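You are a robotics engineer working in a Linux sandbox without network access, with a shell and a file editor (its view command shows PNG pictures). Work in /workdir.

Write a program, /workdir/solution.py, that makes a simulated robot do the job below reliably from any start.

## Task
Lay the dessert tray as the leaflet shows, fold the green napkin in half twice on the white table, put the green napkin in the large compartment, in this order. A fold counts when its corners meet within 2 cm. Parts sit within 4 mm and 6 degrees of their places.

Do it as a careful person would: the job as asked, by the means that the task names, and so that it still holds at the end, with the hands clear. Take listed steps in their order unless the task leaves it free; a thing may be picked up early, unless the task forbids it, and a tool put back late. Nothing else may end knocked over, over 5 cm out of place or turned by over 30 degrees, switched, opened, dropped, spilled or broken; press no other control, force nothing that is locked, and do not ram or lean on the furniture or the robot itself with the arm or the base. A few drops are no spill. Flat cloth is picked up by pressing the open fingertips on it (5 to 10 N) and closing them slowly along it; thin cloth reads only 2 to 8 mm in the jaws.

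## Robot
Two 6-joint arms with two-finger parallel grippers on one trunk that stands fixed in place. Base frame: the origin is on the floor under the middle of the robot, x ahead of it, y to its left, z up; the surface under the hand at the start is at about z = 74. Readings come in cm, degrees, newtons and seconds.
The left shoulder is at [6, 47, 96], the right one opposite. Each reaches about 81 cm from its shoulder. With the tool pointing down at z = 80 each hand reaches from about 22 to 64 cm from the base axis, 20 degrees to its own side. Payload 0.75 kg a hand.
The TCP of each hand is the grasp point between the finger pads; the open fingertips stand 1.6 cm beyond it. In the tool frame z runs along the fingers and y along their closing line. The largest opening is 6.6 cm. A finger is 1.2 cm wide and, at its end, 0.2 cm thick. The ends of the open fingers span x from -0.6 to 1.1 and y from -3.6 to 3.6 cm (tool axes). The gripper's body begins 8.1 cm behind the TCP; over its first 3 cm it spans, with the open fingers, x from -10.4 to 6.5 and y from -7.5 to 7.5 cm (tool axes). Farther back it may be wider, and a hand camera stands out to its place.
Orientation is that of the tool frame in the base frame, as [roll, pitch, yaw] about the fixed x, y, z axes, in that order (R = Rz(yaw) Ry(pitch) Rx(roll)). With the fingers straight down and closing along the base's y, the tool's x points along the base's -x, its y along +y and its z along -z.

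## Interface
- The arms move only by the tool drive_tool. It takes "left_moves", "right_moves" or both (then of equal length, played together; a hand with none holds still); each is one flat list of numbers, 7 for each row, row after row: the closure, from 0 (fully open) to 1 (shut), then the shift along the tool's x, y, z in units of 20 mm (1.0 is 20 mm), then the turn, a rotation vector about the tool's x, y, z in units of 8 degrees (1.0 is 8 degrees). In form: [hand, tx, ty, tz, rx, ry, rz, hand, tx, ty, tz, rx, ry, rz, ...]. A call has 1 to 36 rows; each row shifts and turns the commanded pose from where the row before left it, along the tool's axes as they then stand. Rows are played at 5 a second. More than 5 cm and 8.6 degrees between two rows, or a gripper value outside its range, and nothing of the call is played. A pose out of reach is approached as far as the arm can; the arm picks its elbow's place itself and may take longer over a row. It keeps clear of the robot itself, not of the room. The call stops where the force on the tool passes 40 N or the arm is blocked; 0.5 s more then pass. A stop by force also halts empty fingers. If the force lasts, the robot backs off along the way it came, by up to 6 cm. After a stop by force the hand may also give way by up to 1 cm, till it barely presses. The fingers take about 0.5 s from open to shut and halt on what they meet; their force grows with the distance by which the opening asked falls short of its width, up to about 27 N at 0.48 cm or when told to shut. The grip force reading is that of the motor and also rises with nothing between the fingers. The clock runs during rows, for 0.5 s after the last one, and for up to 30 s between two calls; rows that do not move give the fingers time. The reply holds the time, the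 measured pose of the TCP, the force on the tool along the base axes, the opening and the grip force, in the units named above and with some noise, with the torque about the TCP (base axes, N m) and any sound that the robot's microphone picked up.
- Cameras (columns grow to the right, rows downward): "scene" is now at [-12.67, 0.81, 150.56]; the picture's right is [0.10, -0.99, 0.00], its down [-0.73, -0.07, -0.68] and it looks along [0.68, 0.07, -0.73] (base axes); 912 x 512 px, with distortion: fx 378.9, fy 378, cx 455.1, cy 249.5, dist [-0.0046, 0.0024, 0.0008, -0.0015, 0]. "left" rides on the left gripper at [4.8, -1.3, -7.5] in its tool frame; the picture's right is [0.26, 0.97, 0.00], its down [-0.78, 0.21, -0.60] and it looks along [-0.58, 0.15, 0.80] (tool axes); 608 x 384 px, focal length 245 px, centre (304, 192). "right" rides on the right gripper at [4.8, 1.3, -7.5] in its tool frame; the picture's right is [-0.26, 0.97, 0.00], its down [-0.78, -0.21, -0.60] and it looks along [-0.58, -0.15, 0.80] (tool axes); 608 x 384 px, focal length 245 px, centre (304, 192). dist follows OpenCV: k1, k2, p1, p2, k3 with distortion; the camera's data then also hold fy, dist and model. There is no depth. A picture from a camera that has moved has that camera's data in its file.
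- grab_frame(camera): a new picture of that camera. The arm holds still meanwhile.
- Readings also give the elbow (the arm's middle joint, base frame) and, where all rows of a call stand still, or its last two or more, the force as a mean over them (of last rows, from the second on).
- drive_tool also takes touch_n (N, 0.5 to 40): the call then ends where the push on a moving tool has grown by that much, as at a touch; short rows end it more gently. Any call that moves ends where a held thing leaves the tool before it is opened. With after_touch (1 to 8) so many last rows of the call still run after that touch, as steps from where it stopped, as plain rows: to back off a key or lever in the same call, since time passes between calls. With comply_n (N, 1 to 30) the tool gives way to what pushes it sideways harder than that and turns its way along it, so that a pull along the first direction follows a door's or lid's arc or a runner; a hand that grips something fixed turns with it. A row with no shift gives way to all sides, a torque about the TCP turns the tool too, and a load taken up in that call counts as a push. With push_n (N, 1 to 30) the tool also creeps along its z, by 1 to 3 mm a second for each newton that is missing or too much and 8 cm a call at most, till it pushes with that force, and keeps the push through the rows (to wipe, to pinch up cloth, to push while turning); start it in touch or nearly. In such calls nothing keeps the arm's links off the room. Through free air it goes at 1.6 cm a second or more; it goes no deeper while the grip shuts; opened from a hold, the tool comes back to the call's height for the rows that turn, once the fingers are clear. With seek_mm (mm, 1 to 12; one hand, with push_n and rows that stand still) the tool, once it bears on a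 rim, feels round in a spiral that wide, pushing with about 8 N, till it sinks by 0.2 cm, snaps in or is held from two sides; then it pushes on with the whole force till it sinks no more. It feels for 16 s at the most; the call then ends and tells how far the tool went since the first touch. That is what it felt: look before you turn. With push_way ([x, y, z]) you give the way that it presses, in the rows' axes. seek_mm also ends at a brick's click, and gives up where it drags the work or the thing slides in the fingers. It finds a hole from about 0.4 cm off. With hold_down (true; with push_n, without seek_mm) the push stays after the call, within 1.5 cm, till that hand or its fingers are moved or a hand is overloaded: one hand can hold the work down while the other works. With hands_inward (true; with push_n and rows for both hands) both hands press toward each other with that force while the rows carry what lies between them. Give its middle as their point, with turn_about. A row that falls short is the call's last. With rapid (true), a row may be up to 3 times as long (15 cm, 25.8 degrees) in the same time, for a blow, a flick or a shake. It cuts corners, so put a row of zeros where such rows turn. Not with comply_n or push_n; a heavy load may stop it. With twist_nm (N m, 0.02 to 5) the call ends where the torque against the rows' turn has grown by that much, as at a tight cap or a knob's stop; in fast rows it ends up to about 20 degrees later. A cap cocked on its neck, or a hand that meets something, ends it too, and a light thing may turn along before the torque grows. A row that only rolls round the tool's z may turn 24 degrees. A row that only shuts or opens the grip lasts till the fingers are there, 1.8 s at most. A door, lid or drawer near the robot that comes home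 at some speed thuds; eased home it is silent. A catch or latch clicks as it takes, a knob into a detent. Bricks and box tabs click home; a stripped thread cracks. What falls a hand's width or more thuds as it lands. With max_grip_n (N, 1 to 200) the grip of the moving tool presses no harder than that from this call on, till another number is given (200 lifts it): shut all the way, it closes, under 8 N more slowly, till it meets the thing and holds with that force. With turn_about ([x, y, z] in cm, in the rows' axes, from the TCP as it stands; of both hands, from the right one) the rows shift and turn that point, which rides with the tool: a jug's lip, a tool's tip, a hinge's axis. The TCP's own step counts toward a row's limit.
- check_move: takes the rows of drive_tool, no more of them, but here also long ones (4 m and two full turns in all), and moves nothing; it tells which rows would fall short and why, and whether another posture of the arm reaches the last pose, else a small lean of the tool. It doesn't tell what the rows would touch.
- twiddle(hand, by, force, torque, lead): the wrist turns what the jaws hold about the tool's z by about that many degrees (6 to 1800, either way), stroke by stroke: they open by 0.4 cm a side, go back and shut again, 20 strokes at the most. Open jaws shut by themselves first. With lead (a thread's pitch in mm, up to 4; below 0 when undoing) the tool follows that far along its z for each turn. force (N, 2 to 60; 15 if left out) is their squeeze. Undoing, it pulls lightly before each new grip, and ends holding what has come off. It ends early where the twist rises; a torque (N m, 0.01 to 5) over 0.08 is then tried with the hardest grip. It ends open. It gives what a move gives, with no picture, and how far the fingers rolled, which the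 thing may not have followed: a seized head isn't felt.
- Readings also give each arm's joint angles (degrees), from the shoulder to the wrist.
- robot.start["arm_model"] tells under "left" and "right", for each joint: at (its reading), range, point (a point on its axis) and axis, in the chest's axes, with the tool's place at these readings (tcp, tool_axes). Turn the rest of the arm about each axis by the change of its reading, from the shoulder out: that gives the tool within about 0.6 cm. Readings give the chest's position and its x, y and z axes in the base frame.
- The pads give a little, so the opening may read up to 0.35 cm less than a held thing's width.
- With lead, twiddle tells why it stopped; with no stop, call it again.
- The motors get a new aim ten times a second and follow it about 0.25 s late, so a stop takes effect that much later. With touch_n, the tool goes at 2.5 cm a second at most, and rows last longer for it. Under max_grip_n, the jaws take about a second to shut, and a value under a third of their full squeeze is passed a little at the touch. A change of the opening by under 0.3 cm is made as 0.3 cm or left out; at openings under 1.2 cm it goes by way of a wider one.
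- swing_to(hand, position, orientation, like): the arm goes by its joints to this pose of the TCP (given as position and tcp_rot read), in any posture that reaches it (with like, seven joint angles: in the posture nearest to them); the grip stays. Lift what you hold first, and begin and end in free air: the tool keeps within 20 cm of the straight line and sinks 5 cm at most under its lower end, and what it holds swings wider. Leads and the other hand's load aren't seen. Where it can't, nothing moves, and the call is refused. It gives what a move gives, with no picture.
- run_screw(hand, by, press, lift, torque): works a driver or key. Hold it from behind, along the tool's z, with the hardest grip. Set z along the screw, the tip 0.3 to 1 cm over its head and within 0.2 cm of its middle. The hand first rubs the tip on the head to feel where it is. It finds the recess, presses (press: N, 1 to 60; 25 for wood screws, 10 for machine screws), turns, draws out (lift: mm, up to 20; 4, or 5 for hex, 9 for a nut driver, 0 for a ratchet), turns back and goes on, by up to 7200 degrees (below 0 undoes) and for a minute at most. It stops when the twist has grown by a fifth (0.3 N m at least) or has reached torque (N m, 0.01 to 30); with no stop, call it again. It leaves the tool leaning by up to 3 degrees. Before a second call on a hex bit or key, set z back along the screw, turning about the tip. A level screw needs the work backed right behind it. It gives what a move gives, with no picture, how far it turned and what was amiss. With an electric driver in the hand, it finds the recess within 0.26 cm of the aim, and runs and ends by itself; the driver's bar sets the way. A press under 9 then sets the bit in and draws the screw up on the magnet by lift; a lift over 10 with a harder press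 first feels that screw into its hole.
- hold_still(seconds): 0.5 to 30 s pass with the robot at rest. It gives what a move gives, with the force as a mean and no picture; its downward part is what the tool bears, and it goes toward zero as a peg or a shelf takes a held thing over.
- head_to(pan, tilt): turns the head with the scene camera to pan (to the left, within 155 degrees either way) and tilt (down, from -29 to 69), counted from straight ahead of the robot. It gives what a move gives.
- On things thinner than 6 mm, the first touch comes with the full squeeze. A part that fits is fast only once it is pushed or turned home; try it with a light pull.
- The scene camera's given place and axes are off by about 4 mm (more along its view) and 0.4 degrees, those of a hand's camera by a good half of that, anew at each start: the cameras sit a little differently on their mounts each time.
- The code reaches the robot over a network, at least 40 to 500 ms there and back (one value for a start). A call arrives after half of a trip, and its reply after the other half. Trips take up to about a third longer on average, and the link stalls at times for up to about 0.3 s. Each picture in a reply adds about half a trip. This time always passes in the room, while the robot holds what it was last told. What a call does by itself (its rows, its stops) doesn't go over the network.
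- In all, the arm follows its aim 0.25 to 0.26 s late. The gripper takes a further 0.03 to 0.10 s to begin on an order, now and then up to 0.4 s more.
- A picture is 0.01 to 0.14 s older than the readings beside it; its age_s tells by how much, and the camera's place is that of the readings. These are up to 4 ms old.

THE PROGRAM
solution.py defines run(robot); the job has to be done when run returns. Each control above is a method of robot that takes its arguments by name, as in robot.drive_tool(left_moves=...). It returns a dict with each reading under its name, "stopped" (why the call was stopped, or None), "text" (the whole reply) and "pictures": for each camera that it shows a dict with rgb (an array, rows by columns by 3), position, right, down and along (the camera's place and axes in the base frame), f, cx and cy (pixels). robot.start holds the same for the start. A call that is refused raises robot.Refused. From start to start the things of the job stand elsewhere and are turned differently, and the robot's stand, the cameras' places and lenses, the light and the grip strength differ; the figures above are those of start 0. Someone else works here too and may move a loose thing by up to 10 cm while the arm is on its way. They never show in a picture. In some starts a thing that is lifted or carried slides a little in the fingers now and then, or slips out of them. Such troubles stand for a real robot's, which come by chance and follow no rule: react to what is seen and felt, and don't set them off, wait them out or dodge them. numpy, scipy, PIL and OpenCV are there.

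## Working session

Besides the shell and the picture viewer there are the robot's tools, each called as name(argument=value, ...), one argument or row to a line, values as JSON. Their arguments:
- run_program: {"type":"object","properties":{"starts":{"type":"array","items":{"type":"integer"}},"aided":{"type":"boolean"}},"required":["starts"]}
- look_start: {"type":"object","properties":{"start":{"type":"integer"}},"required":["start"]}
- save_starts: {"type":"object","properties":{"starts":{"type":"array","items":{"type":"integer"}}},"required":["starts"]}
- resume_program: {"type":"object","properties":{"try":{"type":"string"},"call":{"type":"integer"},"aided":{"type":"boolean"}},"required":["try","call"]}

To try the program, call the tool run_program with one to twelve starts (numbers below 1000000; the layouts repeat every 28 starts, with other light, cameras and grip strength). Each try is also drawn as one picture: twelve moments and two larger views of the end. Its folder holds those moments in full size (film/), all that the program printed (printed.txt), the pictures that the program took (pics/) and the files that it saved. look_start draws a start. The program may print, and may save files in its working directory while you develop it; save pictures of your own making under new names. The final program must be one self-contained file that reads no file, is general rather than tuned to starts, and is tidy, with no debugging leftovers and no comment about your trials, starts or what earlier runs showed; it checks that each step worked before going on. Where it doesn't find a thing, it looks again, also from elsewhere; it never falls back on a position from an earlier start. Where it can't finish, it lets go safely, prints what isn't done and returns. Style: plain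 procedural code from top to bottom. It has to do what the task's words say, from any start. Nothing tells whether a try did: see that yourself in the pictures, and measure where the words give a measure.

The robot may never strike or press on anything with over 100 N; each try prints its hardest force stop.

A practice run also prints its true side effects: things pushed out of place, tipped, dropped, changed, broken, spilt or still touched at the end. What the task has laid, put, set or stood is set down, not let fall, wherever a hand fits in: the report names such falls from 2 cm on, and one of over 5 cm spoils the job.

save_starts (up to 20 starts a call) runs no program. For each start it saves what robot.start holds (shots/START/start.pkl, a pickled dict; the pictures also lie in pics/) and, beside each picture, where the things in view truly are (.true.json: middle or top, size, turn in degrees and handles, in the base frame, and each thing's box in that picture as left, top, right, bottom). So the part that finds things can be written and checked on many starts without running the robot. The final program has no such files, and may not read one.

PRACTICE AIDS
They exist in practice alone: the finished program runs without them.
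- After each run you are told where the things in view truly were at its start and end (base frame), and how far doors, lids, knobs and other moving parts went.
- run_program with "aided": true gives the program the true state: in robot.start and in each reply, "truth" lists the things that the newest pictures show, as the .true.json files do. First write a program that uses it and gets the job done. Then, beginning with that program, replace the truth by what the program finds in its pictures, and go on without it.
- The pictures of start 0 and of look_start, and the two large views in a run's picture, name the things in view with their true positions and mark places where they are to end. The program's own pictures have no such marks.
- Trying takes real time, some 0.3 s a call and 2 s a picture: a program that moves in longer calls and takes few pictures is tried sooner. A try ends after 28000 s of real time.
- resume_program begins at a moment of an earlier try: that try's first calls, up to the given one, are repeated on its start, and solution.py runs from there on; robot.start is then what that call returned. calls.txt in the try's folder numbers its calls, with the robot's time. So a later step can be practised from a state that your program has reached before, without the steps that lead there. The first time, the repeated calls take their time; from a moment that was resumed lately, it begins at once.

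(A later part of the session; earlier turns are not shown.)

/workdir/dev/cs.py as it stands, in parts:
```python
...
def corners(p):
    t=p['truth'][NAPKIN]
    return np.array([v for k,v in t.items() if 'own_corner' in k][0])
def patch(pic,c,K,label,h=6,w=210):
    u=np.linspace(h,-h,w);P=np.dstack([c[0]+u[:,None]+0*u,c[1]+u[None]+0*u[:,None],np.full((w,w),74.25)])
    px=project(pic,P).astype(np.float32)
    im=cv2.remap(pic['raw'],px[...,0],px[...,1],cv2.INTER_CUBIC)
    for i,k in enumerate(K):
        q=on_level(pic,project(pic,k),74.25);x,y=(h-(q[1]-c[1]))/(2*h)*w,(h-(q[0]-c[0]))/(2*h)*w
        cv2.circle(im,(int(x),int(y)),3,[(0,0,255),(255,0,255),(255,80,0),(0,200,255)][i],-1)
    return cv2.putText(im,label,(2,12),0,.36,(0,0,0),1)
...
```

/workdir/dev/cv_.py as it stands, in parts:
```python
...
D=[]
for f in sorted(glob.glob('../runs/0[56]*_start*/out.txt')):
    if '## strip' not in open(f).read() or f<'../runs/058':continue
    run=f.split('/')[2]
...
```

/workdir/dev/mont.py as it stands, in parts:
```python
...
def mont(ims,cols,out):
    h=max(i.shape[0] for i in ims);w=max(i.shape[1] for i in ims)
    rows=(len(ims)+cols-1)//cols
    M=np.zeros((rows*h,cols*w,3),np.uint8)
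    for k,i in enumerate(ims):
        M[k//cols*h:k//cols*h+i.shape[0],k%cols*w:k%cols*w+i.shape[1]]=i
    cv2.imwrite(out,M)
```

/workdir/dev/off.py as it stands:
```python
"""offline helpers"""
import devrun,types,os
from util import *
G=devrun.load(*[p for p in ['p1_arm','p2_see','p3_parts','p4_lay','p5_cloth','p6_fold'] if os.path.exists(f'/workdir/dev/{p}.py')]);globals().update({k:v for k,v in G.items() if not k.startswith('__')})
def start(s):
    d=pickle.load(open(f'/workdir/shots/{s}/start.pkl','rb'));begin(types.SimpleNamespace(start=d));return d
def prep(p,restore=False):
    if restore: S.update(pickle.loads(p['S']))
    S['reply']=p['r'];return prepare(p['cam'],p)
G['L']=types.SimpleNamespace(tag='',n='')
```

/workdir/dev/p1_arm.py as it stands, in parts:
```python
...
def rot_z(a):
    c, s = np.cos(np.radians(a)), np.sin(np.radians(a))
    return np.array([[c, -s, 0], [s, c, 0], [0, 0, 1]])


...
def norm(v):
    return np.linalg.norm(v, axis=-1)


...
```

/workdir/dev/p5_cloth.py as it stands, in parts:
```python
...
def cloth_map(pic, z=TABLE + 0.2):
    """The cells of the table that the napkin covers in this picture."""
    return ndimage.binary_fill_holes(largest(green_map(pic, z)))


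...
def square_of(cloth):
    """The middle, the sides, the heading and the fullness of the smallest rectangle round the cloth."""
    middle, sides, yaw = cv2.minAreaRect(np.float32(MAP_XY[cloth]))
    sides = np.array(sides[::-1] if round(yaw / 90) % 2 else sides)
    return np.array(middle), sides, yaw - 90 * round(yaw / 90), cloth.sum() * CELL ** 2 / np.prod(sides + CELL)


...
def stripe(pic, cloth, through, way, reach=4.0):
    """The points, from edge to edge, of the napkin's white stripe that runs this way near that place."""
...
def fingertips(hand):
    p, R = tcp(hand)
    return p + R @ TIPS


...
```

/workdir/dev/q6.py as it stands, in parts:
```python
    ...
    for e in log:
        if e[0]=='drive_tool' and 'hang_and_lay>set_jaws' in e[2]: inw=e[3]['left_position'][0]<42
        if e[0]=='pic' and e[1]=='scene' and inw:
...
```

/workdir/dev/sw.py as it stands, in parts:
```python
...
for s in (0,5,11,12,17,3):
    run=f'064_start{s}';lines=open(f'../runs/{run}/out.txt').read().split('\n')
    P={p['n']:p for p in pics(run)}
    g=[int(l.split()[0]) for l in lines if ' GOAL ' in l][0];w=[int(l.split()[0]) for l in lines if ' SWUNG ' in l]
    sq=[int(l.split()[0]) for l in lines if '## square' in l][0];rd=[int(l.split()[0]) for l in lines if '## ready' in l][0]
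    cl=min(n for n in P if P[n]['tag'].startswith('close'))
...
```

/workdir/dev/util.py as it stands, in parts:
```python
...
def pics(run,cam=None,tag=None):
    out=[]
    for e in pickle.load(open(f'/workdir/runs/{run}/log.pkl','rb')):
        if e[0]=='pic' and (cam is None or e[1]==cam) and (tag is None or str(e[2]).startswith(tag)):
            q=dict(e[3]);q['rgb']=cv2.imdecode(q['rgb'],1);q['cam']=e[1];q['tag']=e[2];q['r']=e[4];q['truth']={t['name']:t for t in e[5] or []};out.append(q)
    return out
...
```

View /workdir/dev/a.png

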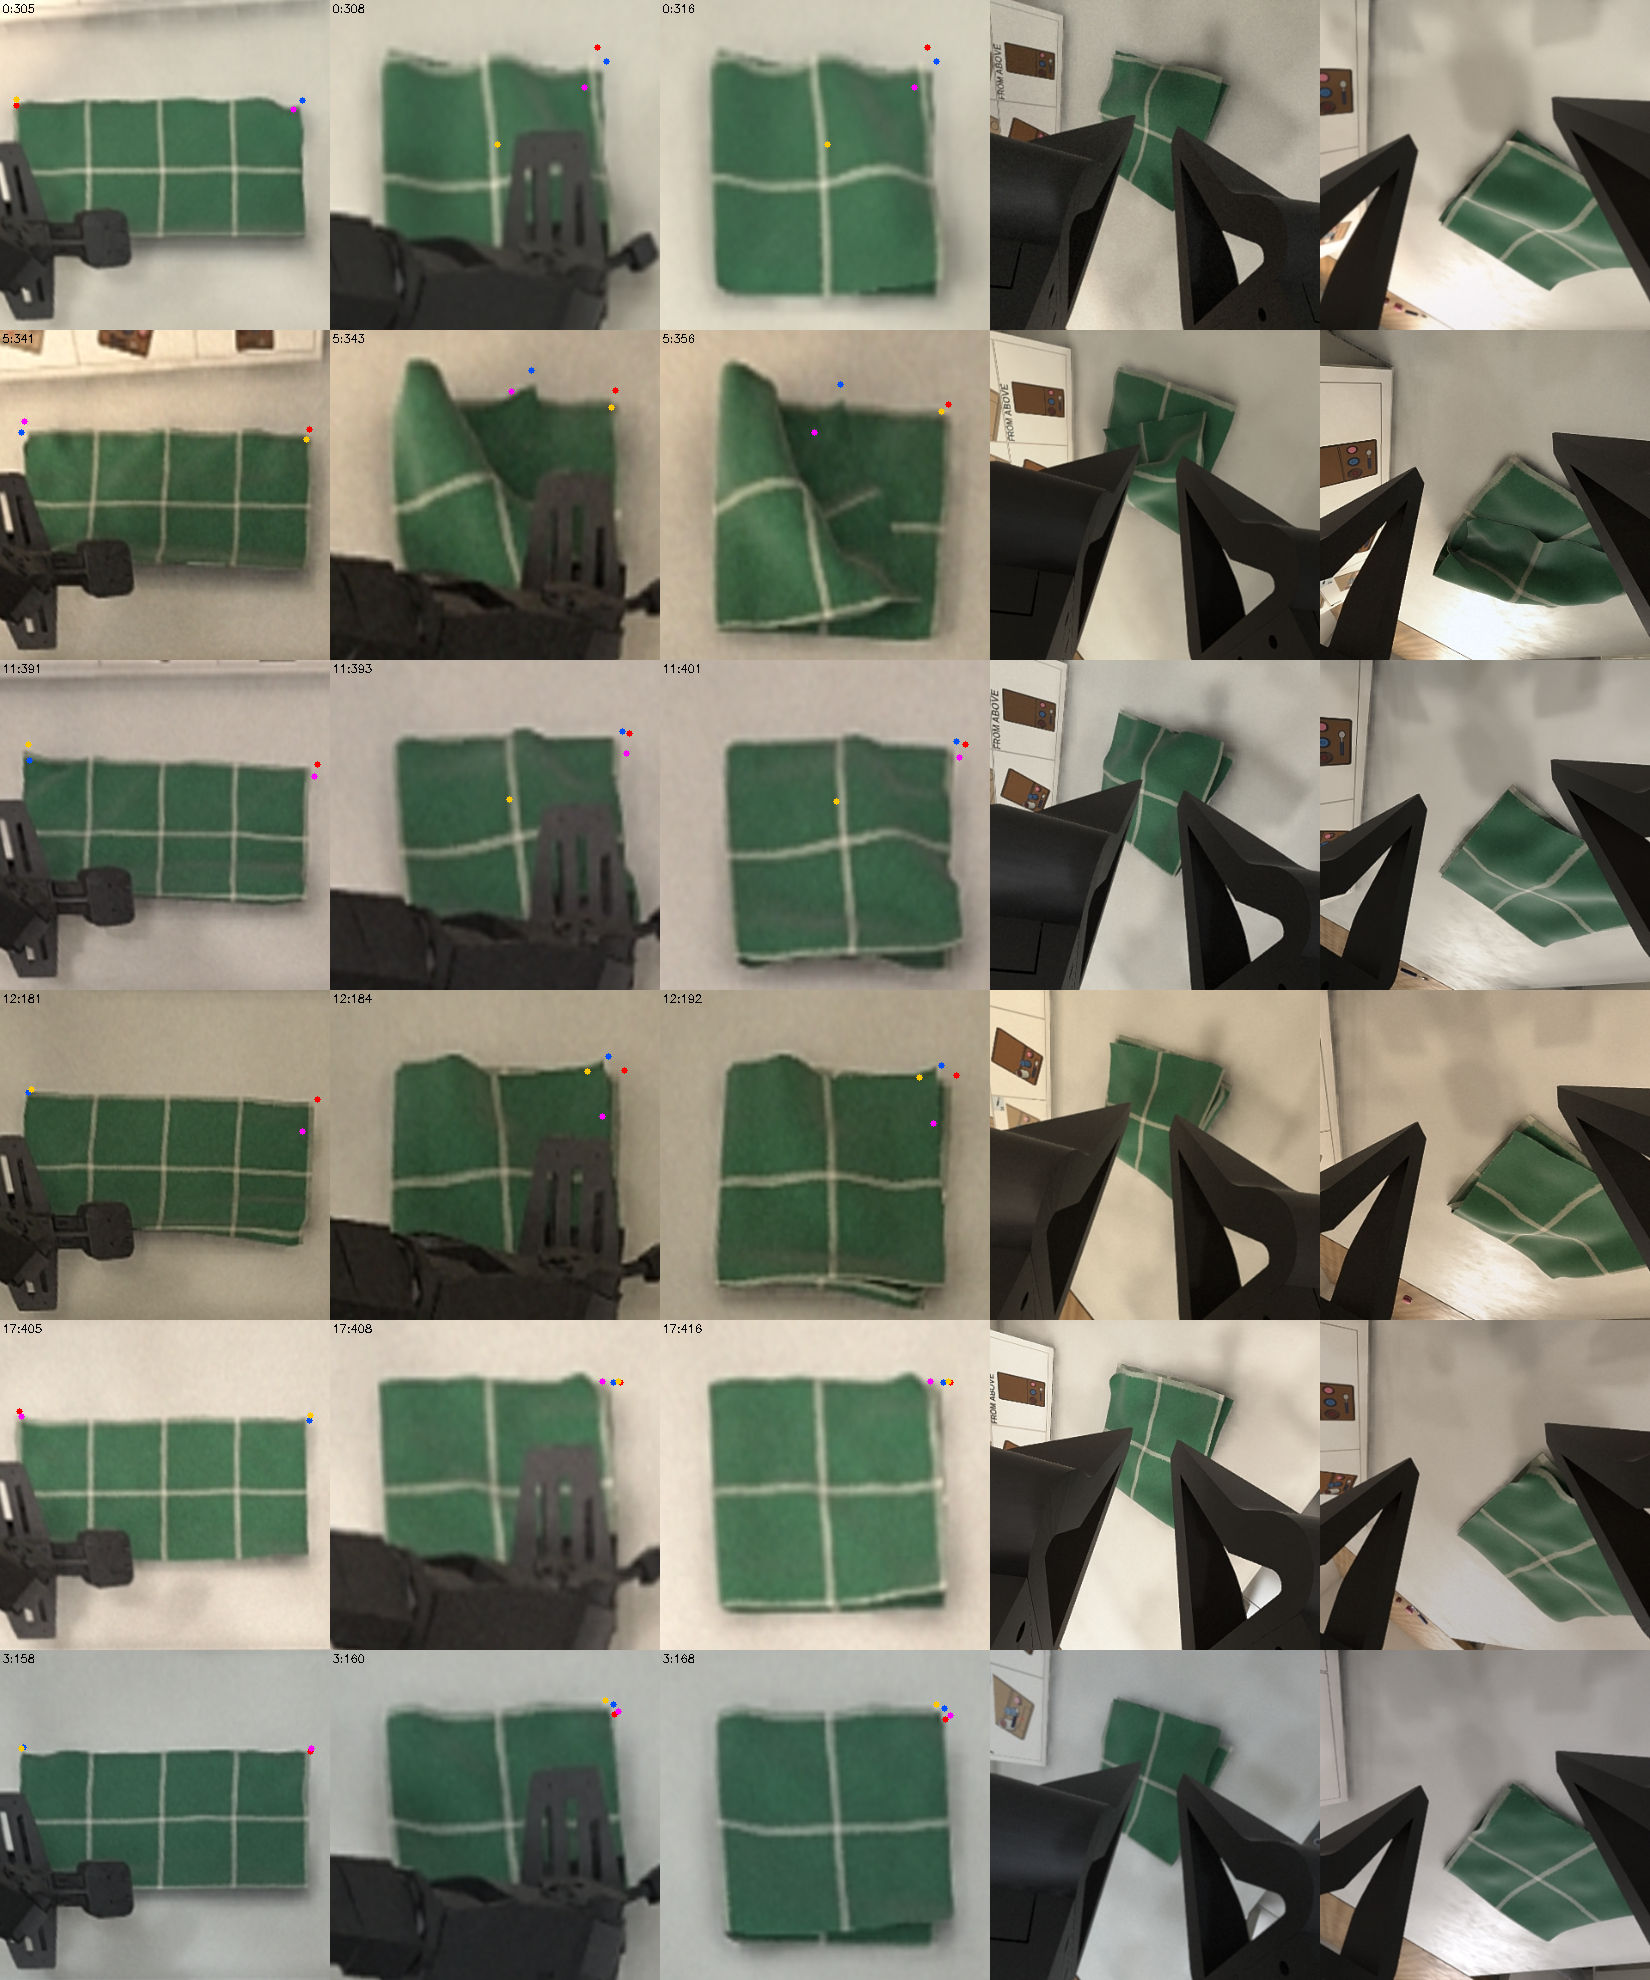

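```bash
cd /workdir/dev; cat > sx.py <<'E'
from cs import *
import glob
G['note']=lambda *a:0
o=[]
for f in sorted(glob.glob('../runs/0[56]*_start*/out.txt')):
    if f<'../runs/058':continue
    run=f.split('/')[2];lines=open(f).read().split('\n')
    sq=[int(l.split()[0]) for l in lines if '## square' in l]
    if not sq: continue
    P=pics(run,'scene')
    for n in sq:
        Q=[p for p in P if n<p['n']<n+7 and p['r']['left_position'][1]>55]
        if not Q: continue
        p=Q[0];pic=prep(p,True);pic['raw']=bgr(p);K=corners(p);cloth=cloth_map(pic);middle,sides,yaw,_=square_of(cloth)
        im=patch(pic,middle,K,'',11,260);v=[]
        for w in (0,90):
            line=stripe(pic,cloth,middle,yaw+w,2.5)
            for q in line[::2]: cv2.circle(im,(int((11-q[1]+middle[1])/22*260),int((11-q[0]+middle[0])/22*260)),0,(255,0,0),-1)
            a,b=((line-middle)@rot_z(yaw+w)[:2,:2])[8:-8].T
            v+=[np.ptp(b-np.polyval(np.polyfit(a,b,1),a)),np.ptp(b),np.ptp(b[a<0])]
        g=norm(K[:,None]-K).max()
        cv2.putText(im,f"{run[1:3]}/{run[9:]} gap {g:.1f}",(2,12),0,.45,(0,0,255),1)
        o.append((g,cv2.putText(im,' '.join('%.2f'%x for x in v),(2,255),0,.45,(0,0,0),1)))
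o=[i for g,i in sorted(o,key=lambda a:a[0])];o+=[o[0]*0]*(-len(o)%7);mont(o,7,'a.png')
o=[]
for s in (0,5,7,10,12):
    run=f'064_start{s}';ev={int(l.split()[0]):l for l in open(f'../runs/{run}/out.txt') if ' EVEN ' in l}
    P=pics(run)
    for n,l in list(ev.items())[:3]:
        p=[p for p in P if p['n']==n][0];h=p['cam'];b=[q for q in P if q['n']<n and q['cam']==h and q['tag']=='above'][-1]
        pic=prep(p,True);pic['raw']=bgr(p);t=fingertips(h);pb=prep(b,True);pb['raw']=bgr(b)
        o+=[patch(pb,t,[at(t,74.2)],f'{s}:{b["n"]}',10,230),patch(pic,t,[at(t,74.2)],l[:34],10,230)]
o+=[o[0]*0]*(-len(o)%8);mont(o,8,'b.png')
E
python sx.py
```

```text
(no output)
```

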